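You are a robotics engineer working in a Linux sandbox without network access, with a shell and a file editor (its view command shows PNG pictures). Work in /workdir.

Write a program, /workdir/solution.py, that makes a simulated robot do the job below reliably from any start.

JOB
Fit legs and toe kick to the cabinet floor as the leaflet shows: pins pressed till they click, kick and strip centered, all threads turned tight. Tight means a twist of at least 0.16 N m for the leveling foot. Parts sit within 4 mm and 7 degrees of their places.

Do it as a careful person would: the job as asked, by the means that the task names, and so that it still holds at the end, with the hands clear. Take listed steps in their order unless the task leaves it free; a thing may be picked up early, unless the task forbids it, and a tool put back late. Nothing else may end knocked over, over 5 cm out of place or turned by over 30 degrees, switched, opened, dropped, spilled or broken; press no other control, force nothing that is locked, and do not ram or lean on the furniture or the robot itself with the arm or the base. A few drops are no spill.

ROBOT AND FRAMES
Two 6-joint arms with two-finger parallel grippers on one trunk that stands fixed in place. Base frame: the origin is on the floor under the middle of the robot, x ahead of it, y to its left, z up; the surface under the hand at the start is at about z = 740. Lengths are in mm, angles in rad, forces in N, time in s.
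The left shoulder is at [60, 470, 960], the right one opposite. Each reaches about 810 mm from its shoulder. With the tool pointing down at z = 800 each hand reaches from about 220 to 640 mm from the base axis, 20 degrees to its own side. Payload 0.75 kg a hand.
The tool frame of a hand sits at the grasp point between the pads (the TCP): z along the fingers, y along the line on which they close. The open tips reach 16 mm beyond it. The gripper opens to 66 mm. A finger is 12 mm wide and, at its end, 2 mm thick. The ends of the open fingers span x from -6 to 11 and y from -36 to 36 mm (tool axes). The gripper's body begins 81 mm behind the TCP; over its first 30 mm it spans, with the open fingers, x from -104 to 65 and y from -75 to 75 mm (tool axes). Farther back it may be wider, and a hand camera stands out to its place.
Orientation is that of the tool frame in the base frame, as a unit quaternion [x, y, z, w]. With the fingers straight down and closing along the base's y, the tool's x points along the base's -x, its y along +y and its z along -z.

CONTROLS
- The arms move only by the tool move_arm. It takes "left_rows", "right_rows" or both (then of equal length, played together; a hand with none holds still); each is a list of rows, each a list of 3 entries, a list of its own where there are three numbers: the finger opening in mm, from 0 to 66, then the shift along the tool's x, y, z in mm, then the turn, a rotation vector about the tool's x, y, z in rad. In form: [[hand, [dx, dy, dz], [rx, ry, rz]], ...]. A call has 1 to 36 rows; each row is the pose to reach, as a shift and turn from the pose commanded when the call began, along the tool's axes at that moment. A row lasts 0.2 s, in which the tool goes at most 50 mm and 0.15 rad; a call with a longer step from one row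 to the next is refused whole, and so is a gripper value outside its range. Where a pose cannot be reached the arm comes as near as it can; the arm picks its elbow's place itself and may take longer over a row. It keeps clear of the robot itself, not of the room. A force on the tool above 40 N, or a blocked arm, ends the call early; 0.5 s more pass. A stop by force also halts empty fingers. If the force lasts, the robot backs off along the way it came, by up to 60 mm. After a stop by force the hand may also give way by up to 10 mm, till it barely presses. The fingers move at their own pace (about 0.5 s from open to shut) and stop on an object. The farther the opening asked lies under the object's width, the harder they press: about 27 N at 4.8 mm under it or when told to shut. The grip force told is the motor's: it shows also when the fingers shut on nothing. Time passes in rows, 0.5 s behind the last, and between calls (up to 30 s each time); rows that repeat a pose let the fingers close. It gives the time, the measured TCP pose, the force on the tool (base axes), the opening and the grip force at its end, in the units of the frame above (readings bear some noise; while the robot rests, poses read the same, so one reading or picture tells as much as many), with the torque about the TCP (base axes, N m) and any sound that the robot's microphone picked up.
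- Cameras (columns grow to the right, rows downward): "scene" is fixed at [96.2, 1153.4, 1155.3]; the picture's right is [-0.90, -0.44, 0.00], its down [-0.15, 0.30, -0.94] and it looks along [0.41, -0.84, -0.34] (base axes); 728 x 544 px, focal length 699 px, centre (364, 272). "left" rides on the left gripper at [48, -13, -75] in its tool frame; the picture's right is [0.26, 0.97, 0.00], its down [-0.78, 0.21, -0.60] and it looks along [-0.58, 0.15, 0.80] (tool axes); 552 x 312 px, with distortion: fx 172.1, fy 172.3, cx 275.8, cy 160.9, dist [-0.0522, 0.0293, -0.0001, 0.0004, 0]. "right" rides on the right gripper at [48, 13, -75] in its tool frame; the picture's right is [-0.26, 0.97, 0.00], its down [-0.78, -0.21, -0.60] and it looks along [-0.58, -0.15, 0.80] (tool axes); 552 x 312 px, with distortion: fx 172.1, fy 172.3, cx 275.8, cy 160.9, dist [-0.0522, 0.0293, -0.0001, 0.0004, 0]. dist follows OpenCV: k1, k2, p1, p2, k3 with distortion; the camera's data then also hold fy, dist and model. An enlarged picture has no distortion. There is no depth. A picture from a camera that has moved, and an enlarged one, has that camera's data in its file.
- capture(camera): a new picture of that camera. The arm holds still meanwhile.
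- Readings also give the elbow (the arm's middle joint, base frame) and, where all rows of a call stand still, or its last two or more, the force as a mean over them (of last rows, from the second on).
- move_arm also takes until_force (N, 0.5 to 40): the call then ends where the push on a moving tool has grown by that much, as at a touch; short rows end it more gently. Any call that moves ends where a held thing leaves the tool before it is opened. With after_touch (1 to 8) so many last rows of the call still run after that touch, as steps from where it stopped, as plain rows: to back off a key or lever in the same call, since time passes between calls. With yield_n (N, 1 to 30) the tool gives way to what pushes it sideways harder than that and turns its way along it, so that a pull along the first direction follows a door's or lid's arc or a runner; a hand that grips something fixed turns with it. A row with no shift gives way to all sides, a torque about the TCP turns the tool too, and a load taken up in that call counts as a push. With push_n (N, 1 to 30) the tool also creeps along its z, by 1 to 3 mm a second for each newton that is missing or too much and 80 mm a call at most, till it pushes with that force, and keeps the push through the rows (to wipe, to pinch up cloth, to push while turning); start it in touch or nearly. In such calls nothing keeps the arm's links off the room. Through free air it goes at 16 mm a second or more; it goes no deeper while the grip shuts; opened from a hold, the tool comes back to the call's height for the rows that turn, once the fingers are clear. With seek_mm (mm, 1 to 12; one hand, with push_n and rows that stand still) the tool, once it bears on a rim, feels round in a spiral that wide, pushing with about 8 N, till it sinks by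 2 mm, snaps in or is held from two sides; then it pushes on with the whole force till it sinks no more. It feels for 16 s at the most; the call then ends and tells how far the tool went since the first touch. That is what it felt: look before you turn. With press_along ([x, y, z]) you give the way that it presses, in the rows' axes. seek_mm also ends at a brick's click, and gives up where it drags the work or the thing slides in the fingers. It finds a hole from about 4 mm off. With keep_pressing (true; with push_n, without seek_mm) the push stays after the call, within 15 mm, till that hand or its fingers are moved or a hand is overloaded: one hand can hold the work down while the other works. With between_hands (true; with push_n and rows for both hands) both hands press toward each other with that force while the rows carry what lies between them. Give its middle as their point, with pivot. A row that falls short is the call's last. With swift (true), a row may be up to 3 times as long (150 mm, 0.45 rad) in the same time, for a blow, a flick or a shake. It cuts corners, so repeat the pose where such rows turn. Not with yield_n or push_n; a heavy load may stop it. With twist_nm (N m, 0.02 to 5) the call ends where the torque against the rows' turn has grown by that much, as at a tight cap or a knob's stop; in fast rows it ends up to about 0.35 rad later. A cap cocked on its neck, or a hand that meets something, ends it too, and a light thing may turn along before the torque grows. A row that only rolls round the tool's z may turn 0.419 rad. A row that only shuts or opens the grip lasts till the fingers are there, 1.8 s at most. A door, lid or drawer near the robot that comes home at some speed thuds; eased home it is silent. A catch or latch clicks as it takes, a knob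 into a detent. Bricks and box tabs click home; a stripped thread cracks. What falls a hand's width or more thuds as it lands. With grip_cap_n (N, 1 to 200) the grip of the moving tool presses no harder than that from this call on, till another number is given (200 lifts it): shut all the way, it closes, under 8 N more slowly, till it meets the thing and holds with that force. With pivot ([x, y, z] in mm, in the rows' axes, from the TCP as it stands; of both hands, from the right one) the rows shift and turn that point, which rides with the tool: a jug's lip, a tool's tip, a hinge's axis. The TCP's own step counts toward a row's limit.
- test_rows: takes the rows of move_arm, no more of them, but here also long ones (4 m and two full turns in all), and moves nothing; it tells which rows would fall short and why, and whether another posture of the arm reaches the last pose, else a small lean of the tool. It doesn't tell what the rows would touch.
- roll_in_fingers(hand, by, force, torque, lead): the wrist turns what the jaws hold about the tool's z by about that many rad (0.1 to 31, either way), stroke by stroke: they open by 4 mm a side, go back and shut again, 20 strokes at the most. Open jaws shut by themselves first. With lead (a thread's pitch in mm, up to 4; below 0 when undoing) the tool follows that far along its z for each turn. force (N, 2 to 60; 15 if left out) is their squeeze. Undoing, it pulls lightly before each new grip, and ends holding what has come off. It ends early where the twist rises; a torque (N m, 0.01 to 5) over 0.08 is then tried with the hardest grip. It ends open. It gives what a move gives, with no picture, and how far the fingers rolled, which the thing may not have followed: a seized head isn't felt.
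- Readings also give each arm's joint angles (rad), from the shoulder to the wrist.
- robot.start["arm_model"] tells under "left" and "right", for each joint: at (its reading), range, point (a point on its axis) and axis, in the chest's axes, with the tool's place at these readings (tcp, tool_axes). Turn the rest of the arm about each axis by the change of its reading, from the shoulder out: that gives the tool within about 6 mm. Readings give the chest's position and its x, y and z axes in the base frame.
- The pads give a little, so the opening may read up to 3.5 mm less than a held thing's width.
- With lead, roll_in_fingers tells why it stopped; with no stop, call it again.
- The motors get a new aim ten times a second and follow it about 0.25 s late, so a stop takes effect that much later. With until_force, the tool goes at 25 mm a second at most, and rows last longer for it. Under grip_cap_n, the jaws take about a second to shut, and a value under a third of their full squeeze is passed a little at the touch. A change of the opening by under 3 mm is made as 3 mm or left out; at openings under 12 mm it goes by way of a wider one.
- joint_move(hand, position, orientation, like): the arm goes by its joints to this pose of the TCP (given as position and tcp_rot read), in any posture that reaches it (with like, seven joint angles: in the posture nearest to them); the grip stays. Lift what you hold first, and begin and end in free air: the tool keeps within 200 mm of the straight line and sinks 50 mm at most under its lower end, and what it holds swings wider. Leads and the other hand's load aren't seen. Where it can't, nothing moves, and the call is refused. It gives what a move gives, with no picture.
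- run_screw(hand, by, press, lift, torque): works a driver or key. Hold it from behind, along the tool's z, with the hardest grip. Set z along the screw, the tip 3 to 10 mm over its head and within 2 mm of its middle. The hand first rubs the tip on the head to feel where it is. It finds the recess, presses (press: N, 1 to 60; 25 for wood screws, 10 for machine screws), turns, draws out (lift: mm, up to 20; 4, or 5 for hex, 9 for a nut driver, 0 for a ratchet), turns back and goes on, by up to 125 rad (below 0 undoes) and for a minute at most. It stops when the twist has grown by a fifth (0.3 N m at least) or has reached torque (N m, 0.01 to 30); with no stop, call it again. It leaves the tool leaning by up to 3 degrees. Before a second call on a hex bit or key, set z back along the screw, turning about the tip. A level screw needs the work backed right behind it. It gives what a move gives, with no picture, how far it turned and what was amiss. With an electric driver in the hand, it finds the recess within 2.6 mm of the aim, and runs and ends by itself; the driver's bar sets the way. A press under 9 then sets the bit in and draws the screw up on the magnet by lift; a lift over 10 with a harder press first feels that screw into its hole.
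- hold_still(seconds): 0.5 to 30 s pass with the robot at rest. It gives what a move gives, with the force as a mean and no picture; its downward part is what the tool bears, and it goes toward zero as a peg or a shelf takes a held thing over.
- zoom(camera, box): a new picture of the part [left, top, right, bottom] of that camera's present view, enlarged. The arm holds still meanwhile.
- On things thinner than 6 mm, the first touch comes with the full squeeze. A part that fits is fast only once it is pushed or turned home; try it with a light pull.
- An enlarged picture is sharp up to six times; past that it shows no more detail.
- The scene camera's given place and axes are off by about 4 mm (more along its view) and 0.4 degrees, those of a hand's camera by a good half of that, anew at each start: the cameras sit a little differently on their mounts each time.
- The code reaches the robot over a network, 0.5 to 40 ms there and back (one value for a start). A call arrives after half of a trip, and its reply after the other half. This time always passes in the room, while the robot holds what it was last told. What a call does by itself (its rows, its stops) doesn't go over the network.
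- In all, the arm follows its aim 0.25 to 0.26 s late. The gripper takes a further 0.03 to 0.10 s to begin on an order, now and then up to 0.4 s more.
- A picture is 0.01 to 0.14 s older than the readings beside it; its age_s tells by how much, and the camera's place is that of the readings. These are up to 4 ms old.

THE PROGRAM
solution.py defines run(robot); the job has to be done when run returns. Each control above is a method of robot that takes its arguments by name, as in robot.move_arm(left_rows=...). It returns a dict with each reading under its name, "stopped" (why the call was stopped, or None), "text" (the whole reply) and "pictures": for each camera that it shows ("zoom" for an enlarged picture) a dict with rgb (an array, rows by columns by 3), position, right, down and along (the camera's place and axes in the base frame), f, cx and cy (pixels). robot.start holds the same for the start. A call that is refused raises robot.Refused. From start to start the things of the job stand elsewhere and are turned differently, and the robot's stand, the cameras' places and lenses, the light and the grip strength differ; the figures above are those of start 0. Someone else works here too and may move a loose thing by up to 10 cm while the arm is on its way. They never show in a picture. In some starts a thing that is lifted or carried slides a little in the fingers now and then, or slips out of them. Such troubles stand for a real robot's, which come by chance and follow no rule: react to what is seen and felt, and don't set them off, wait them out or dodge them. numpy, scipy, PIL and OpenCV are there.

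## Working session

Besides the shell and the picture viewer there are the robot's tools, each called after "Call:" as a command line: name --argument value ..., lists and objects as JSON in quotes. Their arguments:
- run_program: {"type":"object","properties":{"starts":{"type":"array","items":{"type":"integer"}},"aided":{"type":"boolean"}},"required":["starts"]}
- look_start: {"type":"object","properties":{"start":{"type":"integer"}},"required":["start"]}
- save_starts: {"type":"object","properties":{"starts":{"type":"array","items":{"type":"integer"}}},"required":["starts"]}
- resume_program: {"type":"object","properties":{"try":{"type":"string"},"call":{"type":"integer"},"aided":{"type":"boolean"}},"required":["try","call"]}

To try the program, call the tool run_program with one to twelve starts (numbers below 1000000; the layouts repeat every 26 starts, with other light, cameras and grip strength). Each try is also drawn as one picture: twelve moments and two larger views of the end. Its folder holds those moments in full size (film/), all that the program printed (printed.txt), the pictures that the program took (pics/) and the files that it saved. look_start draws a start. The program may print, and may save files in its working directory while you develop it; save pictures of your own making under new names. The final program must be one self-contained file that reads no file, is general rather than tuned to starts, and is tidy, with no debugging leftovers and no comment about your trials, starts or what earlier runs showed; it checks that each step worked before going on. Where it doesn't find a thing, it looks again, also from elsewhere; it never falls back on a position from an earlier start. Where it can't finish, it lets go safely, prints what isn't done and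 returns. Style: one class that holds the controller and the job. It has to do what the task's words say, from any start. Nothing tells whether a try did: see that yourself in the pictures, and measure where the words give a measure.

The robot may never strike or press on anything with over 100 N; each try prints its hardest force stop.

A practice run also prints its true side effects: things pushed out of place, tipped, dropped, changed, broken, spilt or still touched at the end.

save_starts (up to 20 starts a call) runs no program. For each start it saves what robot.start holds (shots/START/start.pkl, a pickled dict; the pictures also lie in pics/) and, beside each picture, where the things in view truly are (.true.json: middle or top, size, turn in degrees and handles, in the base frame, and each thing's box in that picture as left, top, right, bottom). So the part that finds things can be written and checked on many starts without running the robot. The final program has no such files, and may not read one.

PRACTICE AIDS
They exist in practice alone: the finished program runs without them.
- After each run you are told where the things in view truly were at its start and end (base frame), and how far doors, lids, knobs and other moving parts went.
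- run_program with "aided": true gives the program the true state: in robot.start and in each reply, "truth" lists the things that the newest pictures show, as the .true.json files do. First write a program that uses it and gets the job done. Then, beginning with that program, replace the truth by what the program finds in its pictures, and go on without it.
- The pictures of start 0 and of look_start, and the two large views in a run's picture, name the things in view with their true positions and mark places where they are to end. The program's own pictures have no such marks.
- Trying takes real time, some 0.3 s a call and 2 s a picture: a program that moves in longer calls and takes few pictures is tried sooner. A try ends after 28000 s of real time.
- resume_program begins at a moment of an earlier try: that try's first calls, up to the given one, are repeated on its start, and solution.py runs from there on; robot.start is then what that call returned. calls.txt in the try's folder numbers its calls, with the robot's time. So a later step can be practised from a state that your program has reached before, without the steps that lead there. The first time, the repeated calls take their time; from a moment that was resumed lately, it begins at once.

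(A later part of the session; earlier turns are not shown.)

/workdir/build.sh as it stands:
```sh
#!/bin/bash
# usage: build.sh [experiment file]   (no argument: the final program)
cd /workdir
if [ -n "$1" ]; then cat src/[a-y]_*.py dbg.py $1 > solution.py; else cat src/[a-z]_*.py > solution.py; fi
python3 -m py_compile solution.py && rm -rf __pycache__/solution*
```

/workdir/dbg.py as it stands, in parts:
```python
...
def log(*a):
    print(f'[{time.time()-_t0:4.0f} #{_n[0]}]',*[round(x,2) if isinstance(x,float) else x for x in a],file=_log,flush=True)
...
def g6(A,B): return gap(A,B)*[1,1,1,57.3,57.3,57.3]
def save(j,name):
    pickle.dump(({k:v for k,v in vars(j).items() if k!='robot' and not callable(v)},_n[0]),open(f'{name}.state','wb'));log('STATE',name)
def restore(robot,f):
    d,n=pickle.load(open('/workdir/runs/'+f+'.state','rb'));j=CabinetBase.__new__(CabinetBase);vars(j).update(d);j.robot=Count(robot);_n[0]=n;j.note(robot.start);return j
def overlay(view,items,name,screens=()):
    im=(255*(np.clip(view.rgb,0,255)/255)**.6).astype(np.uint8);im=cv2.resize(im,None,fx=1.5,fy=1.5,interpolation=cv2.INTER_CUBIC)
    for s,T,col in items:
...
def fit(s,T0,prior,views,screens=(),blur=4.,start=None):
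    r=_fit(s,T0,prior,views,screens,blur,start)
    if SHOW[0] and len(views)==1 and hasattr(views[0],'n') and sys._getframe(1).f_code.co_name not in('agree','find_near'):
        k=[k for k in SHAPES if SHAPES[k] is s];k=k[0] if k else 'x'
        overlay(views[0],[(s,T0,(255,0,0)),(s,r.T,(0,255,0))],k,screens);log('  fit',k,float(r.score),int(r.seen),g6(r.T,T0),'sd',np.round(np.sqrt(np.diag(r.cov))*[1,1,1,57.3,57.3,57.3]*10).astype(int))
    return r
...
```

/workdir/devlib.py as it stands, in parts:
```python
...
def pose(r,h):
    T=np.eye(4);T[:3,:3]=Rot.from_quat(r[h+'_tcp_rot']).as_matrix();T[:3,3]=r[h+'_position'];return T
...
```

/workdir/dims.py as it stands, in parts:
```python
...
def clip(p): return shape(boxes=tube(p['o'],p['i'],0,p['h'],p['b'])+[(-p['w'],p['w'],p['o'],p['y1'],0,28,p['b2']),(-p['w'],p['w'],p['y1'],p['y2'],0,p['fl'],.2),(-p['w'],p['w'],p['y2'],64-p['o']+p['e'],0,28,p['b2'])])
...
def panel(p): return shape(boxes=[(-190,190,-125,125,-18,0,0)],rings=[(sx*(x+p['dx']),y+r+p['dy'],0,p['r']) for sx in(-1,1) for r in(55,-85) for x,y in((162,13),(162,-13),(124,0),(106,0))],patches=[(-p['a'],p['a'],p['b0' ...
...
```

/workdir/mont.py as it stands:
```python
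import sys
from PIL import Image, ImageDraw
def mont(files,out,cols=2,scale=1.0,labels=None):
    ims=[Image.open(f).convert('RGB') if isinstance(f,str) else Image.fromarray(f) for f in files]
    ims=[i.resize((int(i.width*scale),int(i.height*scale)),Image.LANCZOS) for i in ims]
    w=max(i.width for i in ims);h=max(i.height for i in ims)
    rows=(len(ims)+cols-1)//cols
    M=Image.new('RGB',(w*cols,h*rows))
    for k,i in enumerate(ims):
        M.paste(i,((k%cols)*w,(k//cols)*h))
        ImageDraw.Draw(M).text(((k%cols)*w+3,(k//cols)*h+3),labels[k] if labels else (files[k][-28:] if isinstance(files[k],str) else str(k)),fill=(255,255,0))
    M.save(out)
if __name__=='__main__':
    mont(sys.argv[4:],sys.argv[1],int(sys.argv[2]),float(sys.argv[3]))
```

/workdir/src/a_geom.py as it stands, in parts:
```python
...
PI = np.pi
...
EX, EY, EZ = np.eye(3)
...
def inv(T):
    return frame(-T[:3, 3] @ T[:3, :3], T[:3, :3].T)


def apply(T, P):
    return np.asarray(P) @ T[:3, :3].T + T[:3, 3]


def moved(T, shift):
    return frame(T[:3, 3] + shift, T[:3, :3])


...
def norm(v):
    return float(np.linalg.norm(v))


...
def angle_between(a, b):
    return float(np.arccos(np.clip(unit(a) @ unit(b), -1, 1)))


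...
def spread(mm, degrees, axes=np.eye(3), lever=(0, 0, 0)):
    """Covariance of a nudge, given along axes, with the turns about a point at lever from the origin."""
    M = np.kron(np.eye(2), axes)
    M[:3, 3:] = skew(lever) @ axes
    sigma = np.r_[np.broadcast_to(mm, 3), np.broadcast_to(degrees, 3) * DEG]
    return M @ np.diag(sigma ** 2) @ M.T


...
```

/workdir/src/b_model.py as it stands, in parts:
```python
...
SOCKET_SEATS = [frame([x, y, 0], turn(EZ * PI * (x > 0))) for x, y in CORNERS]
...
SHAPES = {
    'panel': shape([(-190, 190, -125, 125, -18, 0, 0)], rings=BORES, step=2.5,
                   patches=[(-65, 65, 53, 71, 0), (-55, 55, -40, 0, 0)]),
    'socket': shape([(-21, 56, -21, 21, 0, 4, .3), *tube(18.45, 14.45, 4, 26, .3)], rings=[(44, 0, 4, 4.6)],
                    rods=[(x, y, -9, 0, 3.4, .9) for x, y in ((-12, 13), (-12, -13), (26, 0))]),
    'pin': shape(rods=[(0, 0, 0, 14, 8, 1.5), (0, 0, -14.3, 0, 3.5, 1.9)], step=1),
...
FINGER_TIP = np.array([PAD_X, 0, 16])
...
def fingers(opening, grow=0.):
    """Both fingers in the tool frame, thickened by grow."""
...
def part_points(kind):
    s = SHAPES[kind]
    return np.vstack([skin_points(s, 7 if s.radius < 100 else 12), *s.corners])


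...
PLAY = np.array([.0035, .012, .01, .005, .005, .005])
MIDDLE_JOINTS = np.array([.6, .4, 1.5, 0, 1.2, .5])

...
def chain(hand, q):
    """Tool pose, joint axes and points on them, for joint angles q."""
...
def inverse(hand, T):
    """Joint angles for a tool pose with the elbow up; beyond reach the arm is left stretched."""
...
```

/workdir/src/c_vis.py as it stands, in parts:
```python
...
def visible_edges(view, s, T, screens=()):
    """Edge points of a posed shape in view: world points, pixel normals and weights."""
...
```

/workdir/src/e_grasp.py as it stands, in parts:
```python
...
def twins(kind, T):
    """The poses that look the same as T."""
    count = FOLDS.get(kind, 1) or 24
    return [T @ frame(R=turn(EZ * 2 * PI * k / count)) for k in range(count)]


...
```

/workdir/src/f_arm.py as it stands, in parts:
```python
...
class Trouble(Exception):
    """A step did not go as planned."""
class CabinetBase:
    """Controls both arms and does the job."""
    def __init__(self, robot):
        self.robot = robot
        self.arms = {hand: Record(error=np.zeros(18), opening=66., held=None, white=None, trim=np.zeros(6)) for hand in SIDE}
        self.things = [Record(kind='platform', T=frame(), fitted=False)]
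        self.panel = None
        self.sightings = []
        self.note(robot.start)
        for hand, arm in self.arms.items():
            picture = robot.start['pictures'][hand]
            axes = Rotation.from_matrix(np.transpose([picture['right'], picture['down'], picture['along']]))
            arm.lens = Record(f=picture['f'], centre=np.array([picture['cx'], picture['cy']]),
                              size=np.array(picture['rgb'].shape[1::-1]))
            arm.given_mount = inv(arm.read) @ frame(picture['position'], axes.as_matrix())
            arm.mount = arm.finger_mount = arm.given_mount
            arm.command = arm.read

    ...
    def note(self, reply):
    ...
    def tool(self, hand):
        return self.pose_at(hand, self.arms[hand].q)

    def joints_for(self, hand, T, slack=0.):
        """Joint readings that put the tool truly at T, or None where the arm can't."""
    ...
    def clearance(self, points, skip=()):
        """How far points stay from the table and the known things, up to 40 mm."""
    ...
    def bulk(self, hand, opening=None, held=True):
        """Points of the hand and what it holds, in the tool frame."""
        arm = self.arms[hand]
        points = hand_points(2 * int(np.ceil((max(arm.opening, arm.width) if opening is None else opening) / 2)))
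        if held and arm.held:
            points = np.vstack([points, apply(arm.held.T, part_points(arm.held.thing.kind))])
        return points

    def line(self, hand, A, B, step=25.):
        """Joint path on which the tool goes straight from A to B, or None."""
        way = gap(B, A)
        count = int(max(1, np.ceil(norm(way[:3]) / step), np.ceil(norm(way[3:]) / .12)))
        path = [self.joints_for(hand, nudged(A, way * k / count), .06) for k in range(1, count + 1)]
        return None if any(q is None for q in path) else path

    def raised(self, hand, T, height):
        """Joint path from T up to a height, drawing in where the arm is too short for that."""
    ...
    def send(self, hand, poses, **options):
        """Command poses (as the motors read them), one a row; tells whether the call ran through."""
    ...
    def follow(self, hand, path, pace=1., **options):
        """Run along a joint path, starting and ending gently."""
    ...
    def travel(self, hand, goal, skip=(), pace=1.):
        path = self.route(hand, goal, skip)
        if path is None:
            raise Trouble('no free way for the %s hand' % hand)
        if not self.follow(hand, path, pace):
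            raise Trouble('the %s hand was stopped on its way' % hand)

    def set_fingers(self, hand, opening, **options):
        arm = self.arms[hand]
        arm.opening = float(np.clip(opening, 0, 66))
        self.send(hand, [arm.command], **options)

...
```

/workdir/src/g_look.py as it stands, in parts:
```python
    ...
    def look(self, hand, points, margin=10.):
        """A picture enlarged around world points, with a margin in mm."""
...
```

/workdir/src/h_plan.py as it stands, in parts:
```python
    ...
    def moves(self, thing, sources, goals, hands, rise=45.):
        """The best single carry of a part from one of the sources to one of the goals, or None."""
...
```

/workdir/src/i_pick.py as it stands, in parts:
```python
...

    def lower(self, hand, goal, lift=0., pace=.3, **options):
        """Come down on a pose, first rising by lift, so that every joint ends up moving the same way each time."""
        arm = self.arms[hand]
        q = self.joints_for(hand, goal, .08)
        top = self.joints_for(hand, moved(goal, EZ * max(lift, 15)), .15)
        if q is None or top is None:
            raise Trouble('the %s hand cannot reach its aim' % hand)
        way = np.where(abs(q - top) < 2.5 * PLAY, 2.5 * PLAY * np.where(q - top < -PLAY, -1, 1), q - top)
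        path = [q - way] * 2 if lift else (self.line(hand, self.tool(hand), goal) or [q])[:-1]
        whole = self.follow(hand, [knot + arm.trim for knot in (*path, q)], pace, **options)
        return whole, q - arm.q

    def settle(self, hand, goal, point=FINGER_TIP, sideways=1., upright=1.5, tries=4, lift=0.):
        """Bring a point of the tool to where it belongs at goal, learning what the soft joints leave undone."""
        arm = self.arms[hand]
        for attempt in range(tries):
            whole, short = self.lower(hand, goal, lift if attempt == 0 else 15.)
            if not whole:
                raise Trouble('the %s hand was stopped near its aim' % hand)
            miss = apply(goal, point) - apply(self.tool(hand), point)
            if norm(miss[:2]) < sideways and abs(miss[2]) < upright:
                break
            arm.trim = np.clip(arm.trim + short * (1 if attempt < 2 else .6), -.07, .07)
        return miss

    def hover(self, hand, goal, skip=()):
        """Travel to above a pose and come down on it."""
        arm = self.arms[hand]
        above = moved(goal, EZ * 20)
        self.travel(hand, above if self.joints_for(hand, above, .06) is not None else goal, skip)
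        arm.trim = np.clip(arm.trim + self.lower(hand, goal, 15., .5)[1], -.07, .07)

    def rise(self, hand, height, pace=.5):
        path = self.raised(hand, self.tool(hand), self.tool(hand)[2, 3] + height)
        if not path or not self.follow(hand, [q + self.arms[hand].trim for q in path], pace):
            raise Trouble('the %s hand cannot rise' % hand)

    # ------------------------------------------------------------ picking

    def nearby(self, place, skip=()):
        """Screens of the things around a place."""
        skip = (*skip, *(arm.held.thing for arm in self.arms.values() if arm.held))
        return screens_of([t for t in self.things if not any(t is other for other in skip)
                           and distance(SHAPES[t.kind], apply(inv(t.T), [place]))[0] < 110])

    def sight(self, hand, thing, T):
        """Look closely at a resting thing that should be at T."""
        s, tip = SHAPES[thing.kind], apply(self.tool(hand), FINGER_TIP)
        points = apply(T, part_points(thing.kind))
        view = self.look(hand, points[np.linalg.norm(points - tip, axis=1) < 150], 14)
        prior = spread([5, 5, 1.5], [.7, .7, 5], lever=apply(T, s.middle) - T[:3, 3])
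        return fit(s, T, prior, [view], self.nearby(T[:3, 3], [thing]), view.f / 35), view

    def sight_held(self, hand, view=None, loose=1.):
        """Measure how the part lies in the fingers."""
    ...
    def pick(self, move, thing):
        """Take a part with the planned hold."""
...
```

```bash
cd /workdir && R=$(ls -d runs/* | tail -1); cat $R/log.txt; grep seek $R/replies.txt | cut -c1-600
```

```text
[  61 #101]   fit panel 0.8 73 [-0.3 -0.4  0.1  0.   0.1  0.1] sd [ 6  3 11  3  3  2]
[  82 #108] settle [-0.8  0.4 -0.1] trim [ -0.   2.   8. -12.  -4.   7.]
[  82 #108] (0, 0) above [ 0.8 -0.4 12.1  0.1 -0.1 -0.1] F [ 1.9 -0.3  1.8] cmd [-2.4  2.7 -2.6]
[  85 #109]   z7 [ 0.3 -1.1  8.6 -0.1  0.  -0.1] F [-0.4  0.   3.3] cmd [-2.4  3.6 -4.1]
[  88 #110]   z0 [ 0.8 -1.3  2.8 -0.1 -0.1 -0.3] F [0.4 0.6 5.9] cmd [-2.9  3.8 -5.3]
[  90 #111]   z-8 [ 1.3 -0.7  0.2 -0.2 -0.3 -0.3] F [-2.4  1.8 16.5] cmd [ -3.4   3.1 -10.7]
[  94 #112]   up [-3.8  0.6 13.8  0.1  0.9 -0. ] F [ 5.9 -1.4 -4.8] cmd [2.5 1.4 8.8]
[  94 #113]   fit socket 0.69 276 [ 0.1 -0.1  0.4  0.2  0.1 -0.2] sd [1 1 1 2 1 1]
[ 111 #118] settle [-0.4 -0.1  0.1] trim [ -2.   4.   6. -12.  -3.   7.]
[ 111 #118] (1, 0) above [ 1.4  0.1 11.9 -0.1  0.1 -0. ] F [-0.9  0.1  2.6] cmd [-2.2  3.  -3.2]
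[ 113 #119]   z7 [ 1.5 -0.3  9.  -0.2 -0.2  0. ] F [0.3 0.3 7.9] cmd [-2.2  3.4 -5.2]
[ 116 #120]   z0 [ 3.2 -0.5  8.9 -0.3 -0.5  0.2] F [-2.9  0.4 18.1] cmd [ -3.9   3.5 -12.1]
[ 118 #121]   z-8 [ 5.9 -1.3  8.2 -0.5 -1.3  0.1] F [-8.5  2.8 27.6] cmd [ -6.3   4.3 -19.4]
[ 159 #122]   seek [ 8.7  8.   8.6 -0.3 -0.3 -0.1] F [-0.1 -0.2 10.9] cmd [0. 0. 0.]
[ 159 #122] clock: 166.9
[ 162 #123]   up [-0.3 15.3 11.4  0.8  2.3 -0. ] F [ 0.4 -0.1 -5.9] cmd [ 6.2 -3.7 18.9]
[ 163 #124]   fit socket 0.73 293 [ 0.1 -0.2 -0.5  1.   0.3  0. ] sd [1 1 1 2 1 1]
[ 183 #129] settle [-0.4  1.6 -0.4] trim [  5. -19.  12.   5.  -4.   0.]
[ 183 #129] (0, -1.5) above [ 0.4 -3.1 12.4  0.   0.  -0.4] F [ 2.1 -0.7  2.6] cmd [-2.  -2.   5.3]
[ 185 #130]   z7 [ 0.5 -3.   9.1 -0.1 -0.2  0.1] F [1.2 0.1 6.1] cmd [-2.1 -1.1  3.4]
[ 188 #131]   z0 [ 2.2 -3.3  8.8 -0.1 -0.7  0.3] F [-2.9  1.2 17.6] cmd [-3.5 -0.9 -3.3]
[ 191 #132]   z-8 [ 5.  -4.2  8.6 -0.4 -1.5  0.3] F [-7.9  3.1 27.6] cmd [ -5.9  -0.1 -11. ]
[ 238 #133]   seek [ 4.9 -5.5  8.6 -0.1 -1.1  0.9] F [ 0.1  0.1 10.8] cmd [0. 0. 0.]
[ 238 #133] clock: 195.0
[ 241 #134]   up [ -8.  -11.3  22.5  -0.1   0.5   0.2] F [ 6.2 -2.1 -5.8] cmd [10.2  3.3 16.4]
[ 242 #135]   fit socket 0.69 291 [ 0.  -0.  -0.4  0.3  0.1 -0. ] sd [1 1 1 2 1 1]
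[ 249 #137] settle [-0.3  0.1  0.2] trim [-13.  -4.  -9.  -4.  -3.   5.]
[ 249 #137] (-2, 0) above [-1.7 -0.1 11.8 -0.1  0.1 -0.2] F [-1.9  0.6  1.5] cmd [6.3 4.6 4.1]
[ 251 #138]   z7 [-1.8  0.1  7.3 -0.1  0.1 -0.2] F [ 1.6 -0.4  2.9] cmd [6.4 4.5 3.6]
[ 253 #139]   z0 [-2.2  0.1  0.3 -0.1  0.2 -0.1] F [-0.9  0.5  3.5] cmd [6.9 4.4 3.6]
[ 256 #140]   z-8 [-1.4  0.1 -0.5 -0.2  0.   0.2] F [-4.4  2.2 19.5] cmd [ 6.2  4.3 -3.6]
[ 260 #141]   up [-8.2  2.2 10.9  0.4  1.8  0. ] F [ 2.4 -0.5 -4.8] cmd [12.7  2.9 17.5]
[ 260 #142]   fit socket 0.7 291 [ 0.  -0.  -0.  -0.1  0.1 -0.1] sd [1 1 1 2 1 1]
122 move_arm {'push_n': 10.0, 'seek_mm': 4.0} 166.9 None left joints allow a turn about the tool's z of: [1.571, -4.363] | the left tool went since the first touch: [3.2, 9.6, 0.1]
133 move_arm {'push_n': 10.0, 'seek_mm': 4.0} 195.0 None left joints allow a turn about the tool's z of: [1.745, -4.363] | the left tool went since the first touch: [0.7, -1.4, -0.1]
```

```bash
cd /workdir && cat fric.py; ls runs/00[6-9]*/*.pkl runs/010*/*.pkl; sed -n '/^def run/,$p' runs/010_start3/solution.py | head -50
```

```text
import pickle,numpy as np
from devlib import *
from scipy.optimize import least_squares
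np.set_printoptions(suppress=True,precision=2,linewidth=220)
log=pickle.load(open('runs/007_start3/log.pkl','rb'))
h='left'
def jac(q):
    T=fk(h,q);J=[]
    for j in range(6):
        U=fk(h,q+1e-5*np.eye(6)[j]);J.append(np.r_[(U[:3,3]-T[:3,3])/1000,Rot.from_matrix(U[:3,:3]@T[:3,:3].T).as_rotvec()]/1e-5)
    return np.array(J).T
i0=[i for i,e in enumerate(log) if e[0]=='step0'][0]
r=log[i0-1][1];C=pose(r,h);C[:3,:3]=fk(h,np.array(r[h+'_joint angles'])[JI])[:3,:3]
D_=[];TT=[];Q=[];QC=[]
for e in log[i0:]:
    if not e[0].startswith('step'):break
    ax=int(e[0][-1]);k=len(D_)%19;M=np.eye(4);M[ax,3]=1 if k<7 else -1;C=C@M
    r=e[1];P=pose(r,h);P[:3,:3]=fk(h,np.array(r[h+'_joint angles'])[JI])[:3,:3];q=ik(h,P);D_.append(ik(h,C)-q);Q.append(q);QC.append(ik(h,C))
    TT.append(jac(q).T@np.r_[r.get(h+'_mean force',r[h+'_force']),r[h+'_wrist_torque']])
D_=np.array(D_)*1000;TT=np.array(TT);Q=np.array(Q)*1000;QC=np.array(QC)*1000
for j in range(6): print(j,'K',np.polyfit(D_[:,j]/1000,TT[:,j],1),'corr',np.corrcoef(D_[:,j],TT[:,j])[0,1].round(2),'lag range',D_[:,j].min().round(1),D_[:,j].max().round(1),'tau',TT[:,j].min().round(2),TT[:,j].max().round(2))
for j in (0,1,2,4): print('cmd',(QC[:38,j]-Q[0,j]).round().astype(int));print('q  ',(Q[:38,j]-Q[0,j]).round().astype(int))
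st=pickle.load(open('shots/3/start.pkl','rb'));c=st['pictures']['scene'];R=np.array([c['right'],c['down'],c['along']]).T
def pr(X): y=(X-c['position'])@R;return y[...,:2]/y[...,2:]*c['f']+[c['cx'],c['cy']]
def f(x):
    A=rz(x[2]);up=A@[np.sin(x[3]),0,np.cos(x[3])];s=A@[0,1,0];o=np.array([x[0],x[1],742])
    return (pr(np.array([o+s*x[4]+up*x[5],o-s*x[4]+up*x[5],o-s*x[4],o+s*x[4]]))-[[325.5,56.5],[531,62.5],[504,191],[328,184]]).ravel()
s=least_squares(f,[750,100,0,.5,200,330]);print(s.x,s.fun)
for u,v,z in((140,421,833),(700,421,833),(60,394,740),(700,394,740),(133,100,740),(640,100,740)):
    d=R@[(u-c['cx'])/c['f'],(v-c['cy'])/c['f'],1];print(c['position']+d*(z-c['position'][2])/d[2])
runs/006_start3/log.pkl
runs/007_start3/log.pkl
runs/009_start3/log.pkl
def run(robot):
    d=D(robot);h='left';rng=np.random.default_rng(0);out=[]
    def rd():
        P=pose(d.r,h);P[:3,:3]=fk(h,np.array(d.r[h+'_joint angles'])[JI])[:3,:3];return P
    C=[rd()]
    def play(qs):
        rows=[]
        for q in qs:
            p=np.linalg.inv(C[0])@fk(h,q);rows.append([66,list(p[:3,3]),list(Rot.from_matrix(p[:3,:3]).as_rotvec())])
        d.note(robot.move_arm(left_rows=rows));C[0]=fk(h,qs[-1])
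    t0=time.time()
    for k in range(4):
        T=mk([400+rng.uniform(-60,100),300+rng.uniform(-150,100),850],rng.uniform(-60,30));q=ik(h,T)
        q0=ik(h,C[0]);play([q0+(q-q0)*a for a in np.linspace(.05,1,20)])
        U=T.copy();U[2,3]+=20;up=ik(h,U)-q
        for mode in('dither','slow','fast'):
            off=np.zeros(6);E=[]
            for it in range(5):
                qc=q+off
                if mode=='dither': play([qc+np.array([8,22,-20,10,12,15])*1e-3*(-.8)**i for i in range(12)]+[qc])
                else:
                    a=up.copy();m=np.array([12,35,30,20,20,25])*1e-3;a=np.where(abs(a)<m,np.where(a<0,-m,m),a)
                    play([qc+a*f for f in([1,1,1,.85,.7,.55,.4,.3,.2,.1,0,0] if mode=='slow' else [1,1,1,.5,0,0])])
                P=rd();e=q-ik(h,P);off+=e*(1 if it==0 else .8);E.append((P[:3,3]-T[:3,3]).round(1).tolist())
            out.append(f'{mode} {E} {(off*1000).round()}')
    open('out.txt','w').write('\n'.join(out)+f'\n{time.time()-t0}\n')ls: cannot access 'runs/010*/*.pkl': No such file or directory
```

```bash
cd /workdir && python3 fric.py | head -14
```

```text
0 K [-22.99   0.  ] corr -0.26 lag range -2.6 6.0 tau -0.4 0.36
1 K [-15.67   0.45] corr -0.19 lag range -5.8 20.9 tau -1.08 1.49
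2 K [-259.73   -1.05] corr -0.87 lag range -15.9 6.0 tau -2.97 2.66
3 K [-51.49   0.1 ] corr -0.42 lag range -0.0 2.0 tau -0.15 0.2
4 K [93.11  0.06] corr 0.35 lag range -5.6 7.4 tau -1.67 1.33
5 K [-4.87  0.04] corr -0.61 lag range -1.1 10.0 tau -0.04 0.07
cmd [  1   1   1   2   2   2   2   2   2   2   1   1   1   0   0   0  -1  -1  -1  -4  -6  -9 -11 -14 -17 -19 -17 -14 -11  -9  -6  -4  -1   1   4   7   9  12]
q   [  0   0   0  -1  -1  -1   0   0   0   0   0  -1   0   0   0   0  -1  -1  -1  -2  -5  -9 -11 -13 -15 -17 -17 -17 -14 -13 -11 -10  -5  -4   0   1   5   6]
cmd [ -3  -6  -8 -11 -14 -17 -20 -17 -14 -11  -8  -6  -3   0   3   6   9  12  15  14  14  14  13  13  13  12  13  13  13  14  14  14  15  15  15  16  16  16]
q   [  0  -2  -4 -11 -12 -11 -19 -18 -19 -19 -19 -20 -19 -19 -16 -11  -9  -9  -1  -2  -2  -1  -1  -1  -1  -1  -1  -1  -1   0   0   0   1   1   0  -1   0   0]
cmd [  1   5   9  14  18  22  26  22  18  14   9   5   1  -3  -7 -11 -15 -20 -24 -23 -23 -22 -22 -22 -21 -21 -21 -22 -22 -22 -23 -23 -24 -24 -25 -25 -26 -26]
q   [  0   2   6  14  15  16  23  23  23  23  22  21  15  12   6   2  -2  -4 -13 -13 -13 -15 -14 -14 -15 -16 -16 -16 -17 -16 -17 -17 -18 -19 -18 -17 -18 -19]
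cmd [-1 -2 -3 -4 -6 -7 -8 -7 -6 -4 -3 -2 -1  1  2  3  5  6  7  7  7  7  7  7  6  6  6  7  7  7  7  7  7  7  8  8  8  8]
q   [ 0  0 -2 -5 -3 -4 -7 -7 -6 -6 -5 -8 -4 -5 -2 -1  0  0  4  3  3  5  4  4  6  6  6  6  6  6  6  7  7  7  7  5  6  7]
```

```bash
cd /workdir
cat >> dbg.py <<'E'
_send=CabinetBase.send
def _s(self,hand,poses,**o):
    r=_send(self,hand,poses,**o);a=self.arms[hand]
    pickle.dump((_n[0],hand,[inverse(hand,p) for p in poses],a.q,a.force,a.torque,r,bool(o)),open('moves.pkl','ab'));return r
CabinetBase.send=_s
E
cat > exp.py <<'E'
def run(robot):
    j=restore(robot,'015_start0/hover')
    h='left';arm=j.arms[h];seat=j.panel.T@SOCKET_SEATS[0];held=arm.held
    seat=moved(seat,[-.3,-.6,0])
    def st(tag): log(tag,g6(j.tool(h)@held.T,seat),'F',arm.force,arm.torque*10,'lag',(inverse(h,arm.command)-arm.q)*1e3)
    j.hover(h,moved(seat,EZ*13)@inv(held.T))
    for pace in(.3,.7,.15):
      E=[]
      for k in range(6):
        G=moved(seat,EZ*12)@inv(held.T);w,short=j.lower(h,G,15,pace);E.append(g6(j.tool(h)@held.T,G@held.T)[:3])
        if k==0: arm.trim=arm.trim+short
      log('pace',pace,np.array(E).T.round(1).tolist())
    for k in range(4):
        w,short=j.lower(h,moved(seat,EZ*6.5)@inv(held.T),15,.3);st('peck')
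        if (j.tool(h)@held.T)[2,3]-seat[2,3]<8: break
        arm.trim=arm.trim+short*[1,0,0,1,1,1]*.5
    j.follow(h,[j.joints_for(h,seat@inv(held.T))+arm.trim],.25);st('seated')
    K=np.array([43,265,227,10.4,37,10.4]);q0=inverse(h,arm.command)
    T,ax,pt=chain(h,arm.q);J=np.r_[np.cross(ax,apply(T,held.T[:3,3])-pt).T/1000,ax.T]
    for W in([0,0,-10,0,0,0],[0,0,-20,0,0,0],[0,0,-28,0,0,0],[5,0,-28,0,0,0],[-5,0,-28,0,0,0],[0,5,-28,0,0,0],[0,-5,-28,0,0,0],[0,0,-28,0,0,.3],[0,0,-28,0,0,-.3],[0,0,-28,0,0,0],[0,0,-10,0,0,0],[0,0,0,0,0,0]):
        j.follow(h,[q0+J.T@W/K],.4);j.send(h,[arm.command]*3);st(str(W))
    j.rise(h,30);j.rise(h,20);st('up')
    T=moved(arm.read,[0,0,10]);q=inverse(h,T)
    r=j.note(j.robot.joint_move(hand=h,position=T[:3,3].tolist(),orientation=Rotation.from_matrix(T[:3,:3]).as_quat().tolist(),like=np.insert(q,2,0).tolist()));arm.command=T;st('jm')
    j.send(h,[T]*2);st('jm+')
E
./build.sh exp.py
```

```text
(no output)
```

Call:
resume_program --try "015_start0" --call 98

```text
start 0: the program ran to its end; ended at 191 s after 50 calls; force stops 1, the hardest at 47 N; side effects: leg socket1 is still touched; picture: runs/017_start0/film.png
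truly, at the start (base frame, mm): cabinet floor panel middle [410.0, 203.0, 749.0], turned -94.0 degrees; leg socket middle [308.0, 474.0, 757.0], turned 5.0 degrees; square leg middle [484.0, -93.0, 791.0], turned -161.0 degrees; leg socket middle [422.0, 544.0, 757.0], turned 14.0 degrees; square leg middle [633.0, -152.0, 791.0], turned 103.0 degrees; leg socket middle [519.0, 468.0, 757.0], turned 13.0 degrees; square leg middle [473.0, -192.0, 791.0], turned -84.0 degrees; leg socket middle [630.0, 665.0, 757.0], turned 98.0 degrees; square leg middle [590.0, -90.0, 791.0], turned -6.0 degrees; toe kick clip middle [723.0, 585.0, 754.0], turned -84.0 degrees; toe kick clip middle [583.0, 562.0, 754.0], turned -179.0 degrees; toe kick middle [649.0, 125.0, 786.0], turned -84.0 degrees; sealing strip middle [577.0, 203.0, 748.0], turned -90.0 degrees; locking pin middle [521.0, 545.0, 748.0], turned -152.0 degrees; leveling foot middle [551.0, -169.0, 752.0], turned -69.0 degrees; locking pin middle [680.0, 464.0, 748.0], turned -171.0 degrees
truly, at the end (base frame, mm): cabinet floor panel middle [407.0, 203.0, 749.0], turned -93.0 degrees; leg socket middle [308.0, 474.0, 757.0], turned 5.0 degrees; square leg middle [484.0, -93.0, 791.0], turned -161.0 degrees; leg socket middle [458.0, 338.0, 790.0], turned -93.0 degrees; square leg middle [633.0, -152.0, 791.0], turned 103.0 degrees; leg socket middle [519.0, 468.0, 757.0], turned 13.0 degrees; square leg middle [473.0, -192.0, 791.0], turned -84.0 degrees; leg socket middle [630.0, 665.0, 757.0], turned 98.0 degrees; square leg middle [590.0, -90.0, 791.0], turned -6.0 degrees; toe kick clip middle [723.0, 585.0, 754.0], turned -84.0 degrees; toe kick clip middle [583.0, 562.0, 754.0], turned -179.0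 degrees; toe kick middle [649.0, 125.0, 786.0], turned -84.0 degrees; sealing strip middle [577.0, 203.0, 748.0], turned -90.0 degrees; locking pin middle [521.0, 545.0, 748.0], turned -152.0 degrees; leveling foot middle [551.0, -169.0, 752.0], turned -69.0 degrees; locking pin middle [680.0, 464.0, 748.0], turned -171.0 degrees
```

```bash
cd /workdir && R=$(ls -d runs/* | tail -1); cat $R/log.txt; grep joint_move $R/replies.txt | cut -c150-700
```

```text
[  29 #106] pace 0.3 [[-0.6, -1.1, -1.2, -1.6, -1.1, -0.3], [1.5, 0.2, 0.2, 0.0, 0.3, -0.2], [-1.7, -0.7, -1.2, -1.0, -0.5, -0.6]]
[  44 #112] pace 0.7 [[-0.9, 1.4, 0.5, -0.1, 0.5, 0.7], [-0.2, -0.3, -0.2, 0.1, -0.5, -0.0], [-0.6, 1.2, 0.6, 0.2, -0.0, -0.0]]
[  72 #118] pace 0.15 [[0.8, -0.4, 0.5, -0.4, -0.6, -0.6], [0.2, -1.0, -0.4, -0.3, 0.3, 0.1], [1.8, 0.1, -0.8, -1.0, -0.6, -0.7]]
[  75 #119] peck [-0.2 -1.   7.4 -0.1 -0.2  0.1] F [1.  0.  2.4] [1.  1.7 0. ] lag [-2.3  8.9  5.  -9.5 -3.6  4.5]
[  77 #120] seated [ 0.1 -0.7  2.1 -0.3 -0.2 -0.2] F [-0.5  1.1  8.1] [-1.6  2.9 -0.8] lag [  0.6  11.8   5.1 -14.5  -5.7  15.5]
[  82 #122] [0, 0, -10, 0, 0, 0] [ 0.3 -0.3  0.1 -0.3 -0.2 -0. ] F [ 5.  -0.3 17.2] [ 2.8  3.7 -0.7] lag [  1.6  23.6  14.9 -11.7  -0.7  14.5]
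[  88 #124] [0, 0, -20, 0, 0, 0] [ 0.4 -0.2 -0.1 -0.4 -0.4 -0. ] F [ 6.2 -1.  27.8] [ 2.5  2.5 -0.6] lag [ 1.9 41.3 21.2 -8.9  5.8 14.8]
[  95 #126] [0, 0, -28, 0, 0, 0] [ 0.5 -0.2 -0.2 -0.3 -0.3  0.1] F [ 4.6 -0.1 33.5] [ 1.3  1.1 -0.9] lag [ 2.  53.  31.4 -6.7  3.1 12.9]
[ 101 #128] [5, 0, -28, 0, 0, 0] [ 0.3 -0.2 -0.4  0.1 -0.5  0.1] F [-11.3   1.5  35.2] [0.3 2.  1.1] lag [-16.9  49.8  20.7 -18.7 -23.   -1.3]
[ 108 #130] [-5, 0, -28, 0, 0, 0] [-1.8 -0.3 -1.2 -0.8  0.3  0.4] F [11.1  1.2 28.4] [  1.8 -10.6  -1.8] lag [19.4 55.9 37.2  4.4 28.4 19.7]
[ 115 #132] [0, 5, -28, 0, 0, 0] [-1.8  1.3 -1.3  1.2 -0.1 -0.2] F [  2.  -11.1  31.2] [-4.6  6.7  4. ] lag [-58.1  52.1  32.5 -46.3   4.7 -16.6]
[ 122 #134] [0, -5, -28, 0, 0, 0] [-1.5 -0.6 -0.6 -1.2  0.4  1.3] F [-3.   0.4  2.1] [-2.1 -1.   0. ] lag [-1.1  0.2 -0.   1.  -0.2 -3.1]
[ 128 #136] [0, 0, -28, 0, 0, 0.3] [-1.4 -0.3 -1.2 -0.8  0.2  1.4] F [-0.7  0.1 30.5] [-0.6 -5.3 -2.7] lag [-1.5 51.9 29.2 -0.3  0.6 30.2]
[ 135 #138] [0, 0, -28, 0, 0, -0.3] [-1.4  0.1 -1.4  0.6 -0.1  0. ] F [ 1.3 -1.3 32.8] [-3.2  6.5  3.8] lag [  1.1  50.6  30.4  -7.1  -1.6 -35.7]
[ 141 #140] [0, 0, -28, 0, 0, 0] [-1.4  0.1 -1.4  0.3  0.  -0.2] F [ 1.2 -1.  31.9] [ 2.8 -2.9 -0.4] lag [-3.3 50.7 30.4  5.3 -1.6  4.7]
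[ 147 #142] [0, 0, -10, 0, 0, 0] [-1.4 -0.1 -1.2  0.2 -0.1 -0.2] F [-5.9  0.9 17.7] [-0.4 -4.1 -0.3] lag [-3.8 22.5 11.1  0.3  0.2  4. ]
[ 153 #144] [0, 0, 0, 0, 0, 0] [-1.4 -0.3 -1.   0.2 -0.   0.1] F [-2.7  0.3  4.7] [ 0.5 -1.1 -0.2] lag [-3.3  6.   2.4 -4.5 -2.1  0.5]
[ 158 #146] up [-12.9   6.   21.8   1.6   2.7   1. ] F [ 4.  -1.1 -4.8] [-1.  -1.3  0.4] lag [ -0.5 -20.7  -0.3  -0.2   3.2  -5.1]
[ 160 #147] jm [-17.5   7.6  22.3   2.1   3.9   1. ] F [ 1.2 -1.7 -2.3] [-0.6 -1.6 -0.3] lag [  0.3 -20.7  -3.8   0.7   1.4  -0.8]
[ 162 #148] jm+ [-17.5   7.6  22.3   2.1   3.9   1. ] F [ 1.4 -0.6 -2.3] [-0.1 -1.3  0.3] lag [  0.3 -20.7  -3.8   0.7   1.4  -0.8]
3015090528702339], 'like': [0.2987742873281647, 0.4958433511486942, 0.0, 1.7407318214553726, -0.03725793175870086, 0.9574295064161962, -1.2814369659372913]} 190.4 None stops so far: 1, the hardest at 47 N
```

```bash
cd /workdir && cat > fr2.py <<'E'
exec(open('dv.py').read())
def load(run):
    f=open(f'runs/{run}/moves.pkl','rb');M=[]
    try:
        while 1: M.append(pickle.load(f))
    except EOFError: return M
def jac(h,q):
    T,ax,pt=chain(h,q);return np.r_[np.cross(ax,T[:3,3]-pt).T/1000,ax.T]
if __name__=='__main__':
  M=load(sys.argv[1])
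  L=np.array([m[2][-1]-m[3] for m in M]);TA=np.array([-jac(m[1],m[3]).T@np.r_[m[4],m[5]] for m in M])
  for j in range(6):
    p=np.polyfit(L[:,j],TA[:,j],1);print(j,'K',p,'res',np.std(TA[:,j]-np.polyval(p,L[:,j])),'corr',np.corrcoef(L[:,j],TA[:,j])[0,1])
  for m,l,t in list(zip(M,L,TA))[:24]: print(m[0],(l*1e3).round(1),t.round(2), ((m[2][-1]-m[2][len(m[2])//2])*1e3).round())
E
python3 fr2.py 017_start0
```

```text
0 K [46.91 -0.02] res 0.5392828986980712 corr 0.7988568543537586
1 K [231.54   1.12] res 2.0983698937225297 corr 0.9374495864430684
2 K [263.47  -0.23] res 1.410111425074669 corr 0.9156357758638817
3 K [24.74  0.22] res 0.41483751917896683 corr 0.5932278672202154
4 K [89.6   0.27] res 0.4410178528342468 corr 0.8585002147453854
5 K [ 9.29 -0.04] res 0.061683375054052185 corr 0.8804164874889338
99 [ -1.3 -20.6  -2.1  -5.6  -2.6   0.8] [-0.51 -1.99 -1.43 -0.08 -0.1   0.09] [0. 0. 0. 0. 0. 0.]
100 [ -0.6   5.7   9.7 -15.3  -6.    7.4] [-0.01  0.89  0.68  0.1   0.01  0.05] [  3.  12.  10.   5. -15.   5.]
101 [  1.5   2.5   8.4 -13.1  -4.9  11.9] [0.5  3.64 3.29 0.19 0.75 0.07] [  6.  23.  19.   9. -28.   9.]
102 [  0.8   1.1   7.8 -11.9  -7.5   9.6] [0.21 0.87 1.55 0.14 0.59 0.01] [  7.  24.  20.  10. -29.  10.]
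103 [  1.4   0.8   6.3 -13.9  -4.6  13.4] [0.24 3.05 2.77 0.05 0.62 0.07] [  7.  24.  19.   9. -28.   9.]
104 [ -0.3   1.    6.7 -10.9  -7.3   5.6] [-0.33  1.7   1.54 -0.1   0.3   0.01] [  7.  24.  19.   9. -28.   9.]
105 [  1.    4.3   2.6 -11.9  -0.5   8.8] [ 0.14  0.52  0.12  0.02 -0.14 -0.01] [  7.  24.  19.   9. -28.   9.]
106 [  1.1   3.1   4.5 -13.9   0.8  10.9] [0.23 0.67 0.64 0.19 0.1  0.06] [  7.  24.  19.   9. -28.   9.]
107 [ -0.3   3.3   4.1 -10.9  -1.    8.5] [0.38 1.07 1.27 0.24 0.33 0.05] [  5.  16.  13.   7. -20.   7.]
108 [-1.   4.6  6.8 -8.6 -0.5  7.3] [-0.18  1.07  0.7   0.01  0.05  0.02] [  5.  17.  13.   7. -20.   7.]
109 [-1.3  3.3  6.6 -8.6 -3.   4. ] [0.18 1.   1.   0.15 0.19 0.06] [  5.  16.  13.   7. -20.   7.]
110 [-1.   4.6  2.4 -8.6  0.9  4.2] [0.17 0.81 0.46 0.12 0.03 0.02] [  5.  16.  13.   7. -20.   7.]
111 [-2.   4.   2.6 -8.6  4.3  5.2] [0.07 0.95 0.71 0.08 0.14 0.02] [  5.  16.  13.   7. -20.   7.]
112 [-0.7  3.9  2.8 -8.6  4.2  9.5] [-0.06  0.99  1.06  0.06  0.23  0.05] [  5.  16.  13.   7. -20.   7.]
113 [-0.2  5.4  7.8 -8.6 -6.4  8. ] [0.07 1.04 0.79 0.12 0.03 0.02] [  6.  22.  18.   9. -27.   9.]
114 [ -1.6   5.5   8.  -11.4  -7.2   9.1] [ 0.05  1.02  0.5   0.03 -0.07 -0.01] [  6.  21.  17.   9. -26.   9.]
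115 [-0.4  3.6  7.7 -9.4 -1.9  7.3] [0.06 1.45 0.99 0.16 0.05 0.06] [  6.  22.  18.   9. -27.   9.]
116 [ -0.    4.2   5.8 -11.4  -2.6   7.7] [-0.16  1.44  1.26  0.1   0.2   0.09] [  6.  22.  18.   9. -27.   9.]
117 [ 0.3  6.4  3.4 -9.4 -1.3  8. ] [0.02 1.38 1.11 0.07 0.13 0.04] [  6.  22.  18.   9. -27.   9.]
118 [  0.7   5.6   4.4 -11.4  -2.6   4.4] [-0.05  0.93  0.66  0.06  0.04  0.05] [  6.  22.  18.   9. -27.   9.]
119 [-2.3  8.9  5.  -9.5 -3.6  4.5] [ 0.12  1.01  0.73  0.09 -0.    0.  ] [  3.  10.   8.   4. -12.   4.]
120 [  0.6  11.8   5.1 -14.5  -5.7  15.5] [ 0.32  3.14  1.26  0.02 -0.38  0.08] [0. 0. 0. 0. 0. 0.]
121 [  1.4  23.8  15.  -11.7  -1.   12.3] [0.17 7.15 4.56 0.26 0.25 0.04] [0. 0. 0. 0. 0. 0.]
122 [  1.6  23.6  14.9 -11.7  -0.7  14.5] [0.41 7.89 5.34 0.37 0.55 0.08] [0. 0. 0. 0. 0. 0.]
```

```bash
cd /workdir && python3 - <<'E'
s=open('src/i_pick.py').read()
a=s.index('    def lower(');b=s.index('    def settle(')
s=s[:a]+'''    def glide(self, hand, path, pace=.3, load=0., **options):
        """Follow a joint path with the aim led by what sag and friction hold back, and by load at its end."""
        arm = self.arms[hand]
        lead = arm.trim + arm.play * np.clip((path[-1] - path[0]) / (.5 * arm.play), -1, 1)
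        return self.follow(hand, [*(q + lead for q in path), path[-1] + lead + load], pace, **options)

    def slide_to(self, hand, goal, pace=.3, load=0., start=None):
        """Move the tool straight to a pose."""
        path = self.line(hand, self.tool(hand) if start is None else start, goal)
        if path is None:
            raise Trouble('the %s hand cannot reach its aim' % hand)
        first = self.arms[hand].q if start is None else self.joints_for(hand, start, .1)
        if not self.glide(hand, [first, *path], pace, load):
            raise Trouble('the %s hand met something' % hand)
        return path[-1] - self.arms[hand].q

    def lower(self, hand, goal, lift=15., pace=.4):
        """Come down on a pose from lift above it, every joint moving, so that friction acts the same each time."""
        arm = self.arms[hand]
        q, top = self.joints_for(hand, goal, .08), self.joints_for(hand, moved(goal, EZ * lift), .15)
        if q is None or top is None:
            raise Trouble('the %s hand cannot reach its aim' % hand)
        way = np.where(abs(q - top) < 1.5 * arm.play, 1.5 * arm.play * np.where(q - top < -.004, -1, 1), q - top)
        back = arm.trim + arm.play * np.sign(q - way - arm.q)
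        lead = arm.trim + arm.play * np.sign(way)
        if not self.follow(hand, [arm.q + back, q - way + back, q - way + lead, q + lead], pace):
            raise Trouble('the %s hand met something' % hand)
        return q - arm.q

    def learn(self, hand, short, share=1.):
        arm = self.arms[hand]
        arm.trim = np.clip(arm.trim + share * short, -.07, .07)

    def load(self, hand, force, point):
        """How far the joints' aims must lie ahead to press with force at a world point."""
        _, axes, pivots = chain(hand, self.arms[hand].q)
        return np.cross(axes, (point - pivots) / 1000) @ force / STIFFNESS

'''+s[b:]
a=s.index('    def settle(');b=s.index('    # ------------------------------------------------------------ picking')
s=s[:a]+'''    def settle(self, hand, goal, point=FINGER_TIP, sideways=1., upright=1.5, tries=4):
        """Bring a point of the tool to where it belongs at goal, learning what the soft joints leave undone."""
        for attempt in range(tries):
            short = self.lower(hand, goal) if attempt or self.tool(hand)[2, 3] < goal[2, 3] + 12 else self.slide_to(hand, goal, .4)
            miss = apply(goal, point) - apply(self.tool(hand), point)
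            self.learn(hand, short, .8 if attempt < 2 else .5)
            if norm(miss[:2]) < sideways and abs(miss[2]) < upright:
                break
        return miss

    def hover(self, hand, goal, skip=()):
        """Travel to above a pose and come down on it."""
        above = moved(goal, EZ * 15)
        self.travel(hand, above if self.joints_for(hand, above, .06) is not None else goal, skip)
        self.learn(hand, self.lower(hand, goal, pace=.5))

    def rise(self, hand, height, pace=.5):
        path = self.raised(hand, self.tool(hand), self.tool(hand)[2, 3] + height)
        if not path or not self.glide(hand, [self.arms[hand].q, *path], pace):
            raise Trouble('the %s hand cannot rise' % hand)

'''+s[b:]
open('src/i_pick.py','w').write(s)
s=open('src/b_model.py').read()
s=s.replace("MIDDLE_JOINTS = ","STIFFNESS = np.array([55., 265, 250, 25, 90, 10])\nMIDDLE_JOINTS = ")
open('src/b_model.py','w').write(s)
s=open('src/f_arm.py').read()
s=s.replace("trim=np.zeros(6))","trim=np.zeros(6), play=PLAY)")
s=s.replace("        if not self.follow(hand, path, pace):\n            raise Trouble('the %s hand was stopped on its way'","        if not self.follow(hand, [q + self.arms[hand].trim for q in path], pace):\n            raise Trouble('the %s hand was stopped on its way'")
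open('src/f_arm.py','w').write(s)
s=open('dbg.py').read()
s=s.replace("j.note(robot.start);return j","j.note(robot.start)\n    for a in j.arms.values(): vars(a).setdefault('play',PLAY)\n    return j")
open('dbg.py','w').write(s)
E
cat > src/j_place.py <<'E'

    # ------------------------------------------------------------ placing

    def carried(self, hand):
        """Where the held part is."""
        return self.tool(hand) @ self.arms[hand].held.T

    def lookout(self, hand, target, above, focus):
        """A tool pose near above from which the target shows well around focus, past the held part."""
        arm, s = self.arms[hand], SHAPES[target.kind]
        points, others, best = self.bulk(hand), self.nearby(focus, [target]), (-1, None)
        for up, out, count in ((0, 0, 1), (5, 25, 6), (10, 50, 8), (45, 50, 8)):
            for angle in np.arange(count) * 2 * PI / count:
                T = moved(above, [out * np.cos(angle), out * np.sin(angle), up])
                if self.joints_for(hand, moved(T, EZ * 15)) is None or self.clearance(apply(T, points)) < 6:
                    continue
                view = Record(T=T @ arm.mount, f=arm.lens.f * 3, centre=arm.lens.centre * 3, size=arm.lens.size * 3,
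                              screens=[(fingers(int(arm.width), 1.5), T), (SHAPES[arm.held.thing.kind], T @ arm.held.T)])
                P, _, weight = visible_edges(view, s, target.T, others)
                worth = weight @ np.exp(-(np.linalg.norm(P - focus, axis=1) / 45) ** 2) * (1 - out / 250 - up / 200)
                best = max(best, (worth, T), key=lambda pair: pair[0])
        return above if best[1] is None else best[1]

    def sight_target(self, hand, target, focus, radius=50.):
        """Measure the held part and the thing that it goes to in one picture."""
        held = self.arms[hand].held
        own = apply(self.carried(hand), part_points(held.thing.kind))
        own = own[np.linalg.norm(own - self.tool(hand)[:3, 3], axis=1) < 110]
        theirs = apply(target.T, part_points(target.kind))
        view = self.look(hand, np.vstack([own, focus, theirs[np.linalg.norm(theirs - focus, axis=1) < radius]]), 6)
        if self.sight_held(hand, view).score < .45:
            raise Trouble('the %s does not lie in the fingers as it did' % held.thing.kind)
        screens = [(SHAPES[held.thing.kind], self.carried(hand)), *self.nearby(focus, [target])]
        lean = 1. if target.kind in ('leg', 'clip', 'kick') else .25
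        prior = spread([2.5, 2.5, .7], [lean, lean, 1.2], lever=focus - target.T[:3, 3])
        found = fit(SHAPES[target.kind], target.T, prior, [view], screens, view.f / 45)
        if found.score < .45:
            raise Trouble('the %s was not seen where it should be' % target.kind)
        return found.T

    def enter(self, hand, seat, entry, nose, tries=4):
        """Peck with the held part till its nose is in its opening, which it meets entry above its seat."""
        held, up = self.arms[hand].held, seat[:3, 2]
        back, point = inv(held.T), apply(held.T, nose)

        def tool_at(height):
            return moved(seat, up * height) @ back

        self.settle(hand, tool_at(entry + 4), point, .8, 1., 3)
        for attempt in range(tries):
            short = self.lower(hand, tool_at(entry - 2), 17, .3)
            miss = apply(seat, nose) - apply(self.carried(hand), nose)
            self.slide_to(hand, tool_at(entry - 6), .2, start=tool_at(entry - 2))
            height = (apply(self.carried(hand), nose) - apply(seat, nose)) @ up
            log('  peck',miss,height-entry,self.arms[hand].force)
            if height < entry - 3:
                return True
            self.rise(hand, 8, .3)
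            aim = self.joints_for(hand, moved(tool_at(entry - 2), miss * [1, 1, 0]), .1)
            self.learn(hand, aim - self.joints_for(hand, tool_at(entry - 2), .1), .7)
        return False

    def sink(self, hand, seat, force):
        """Take the held part down to its seat and press on it; returns how far above the seat it stays."""
        held = self.arms[hand].held
        now = self.carried(hand)
        height = (now[:3, 3] - seat[:3, 3]) @ seat[:3, 2]
        self.slide_to(hand, moved(now, -seat[:3, 2] * height) @ inv(held.T), .25,
                      self.load(hand, -force * seat[:3, 2], apply(now, held.hold.point)))
        return (self.carried(hand)[:3, 3] - seat[:3, 3]) @ seat[:3, 2]

    def relax(self, hand):
        """Stop pressing, without moving."""
        arm = self.arms[hand]
        self.follow(hand, [arm.q + arm.trim], .4)

    def release(self, hand, slack=10., lift=30.):
        arm = self.arms[hand]
        self.relax(hand)
        thing = arm.held.thing
        thing.T = self.carried(hand)
        self.set_fingers(hand, arm.held.hold.width + slack)
        arm.held = None
        top = apply(thing.T, part_points(thing.kind))[:, 2].max()
        self.rise(hand, max(lift, top + 14 - apply(self.tool(hand), FINGER_TIP)[2]))
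E
cat > exp.py <<'E'
def fit_one(j,kind,target,rel,entry,nose,focus,force=6):
    seat=target.T@rel
    M=[(j.moves(t,twins(kind,t.T),twins(kind,seat),['left','right'],entry+30),t) for t in j.things if t.kind==kind and not t.fitted];log([m and round(float(m.cost),2) for m,t in M])
    m,t=min([x for x in M if x[0]],key=lambda x:x[0].cost)
    while not j.pick(m,t): m=j.moves(t,twins(kind,t.T),twins(kind,seat),['left','right'],entry+30)
    h=m.hand;arm=j.arms[h];rel=inv(target.T)@m.goal
    log(kind,h,'tilt',np.degrees(angle_between((m.source@inv(m.hold.T))[:3,2],-EZ)),np.degrees(angle_between((m.goal@inv(m.hold.T))[:3,2],-EZ)))
    f=apply(target.T@rel,focus)
    j.hover(h,j.lookout(h,target,moved(target.T@rel,EZ*(entry+12))@inv(arm.held.T),f))
    seat=j.sight_target(h,target,f)@rel
    j.hover(h,moved(seat,EZ*(entry+10))@inv(arm.held.T))
    return h,t,seat
def run(robot):
    j=restore(robot,'013_start0/survey');SHOW[0]=True
    for k in range(4):
        h,t,seat=fit_one(j,'socket',j.panel,SOCKET_SEATS[k],9,[0,0,-9],[5,0,0])
        log('enter',j.enter(h,seat,9,[0,0,-9]));log('sink',j.sink(h,seat,8),j.arms[h].force,g6(j.carried(h),seat))
        j.release(h);t.fitted=True;t.slot=k;log('after',g6(j.tool(h)@m0,seat) if 0 else '')
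        r,v=j.sight(h,t,seat);t.T=r.T
    save(j,'sockets')
E
./build.sh exp.py
```

```text
(no output)
```

Call:
resume_program --try "013_start0" --call 79

```text
start 0: the program ran to its end; ended at 226 s after 99 calls; force stops 0; side effects: none; picture: runs/018_start0/film.png
truly, at the start (base frame, mm): cabinet floor panel middle [410.0, 203.0, 749.0], turned -94.0 degrees; leg socket middle [308.0, 474.0, 757.0], turned 5.0 degrees; square leg middle [484.0, -93.0, 791.0], turned -161.0 degrees; leg socket middle [422.0, 544.0, 757.0], turned 14.0 degrees; square leg middle [633.0, -152.0, 791.0], turned 103.0 degrees; leg socket middle [519.0, 468.0, 757.0], turned 13.0 degrees; square leg middle [473.0, -192.0, 791.0], turned -84.0 degrees; leg socket middle [630.0, 665.0, 757.0], turned 98.0 degrees; square leg middle [590.0, -90.0, 791.0], turned -6.0 degrees; toe kick clip middle [723.0, 585.0, 754.0], turned -84.0 degrees; toe kick clip middle [583.0, 562.0, 754.0], turned -179.0 degrees; toe kick middle [649.0, 125.0, 786.0], turned -84.0 degrees; sealing strip middle [577.0, 203.0, 748.0], turned -90.0 degrees; locking pin middle [521.0, 545.0, 748.0], turned -152.0 degrees; leveling foot middle [551.0, -169.0, 752.0], turned -69.0 degrees; locking pin middle [680.0, 464.0, 748.0], turned -171.0 degrees
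truly, at the end (base frame, mm): cabinet floor panel middle [410.0, 203.0, 749.0], turned -94.0 degrees; leg socket middle [336.0, 340.0, 766.0], turned -94.0 degrees; square leg middle [484.0, -93.0, 791.0], turned -161.0 degrees; leg socket middle [475.0, 330.0, 766.0], turned -94.0 degrees; square leg middle [633.0, -152.0, 791.0], turned 103.0 degrees; leg socket middle [456.0, 66.0, 766.0], turned 86.0 degrees; square leg middle [473.0, -192.0, 791.0], turned -84.0 degrees; leg socket middle [316.0, 76.0, 766.0], turned 86.0 degrees; square leg middle [590.0, -90.0, 791.0], turned -6.0 degrees; toe kick clip middle [723.0, 585.0, 754.0], turned -84.0 degrees; toe kick clip middle [583.0, 562.0, 754.0], turned -179.0 degrees; toe kick middle [649.0, 125.0, 786.0], turned -84.0 degrees; sealing strip middle [577.0, 203.0, 748.0], turned -90.0 degrees; locking pin middle [521.0, 545.0, 748.0], turned -152.0 degrees; leveling foot middle [551.0, -169.0, 752.0], turned -69.0 degrees; locking pin middle [680.0, 464.0, 748.0], turned -171.0 degrees
```

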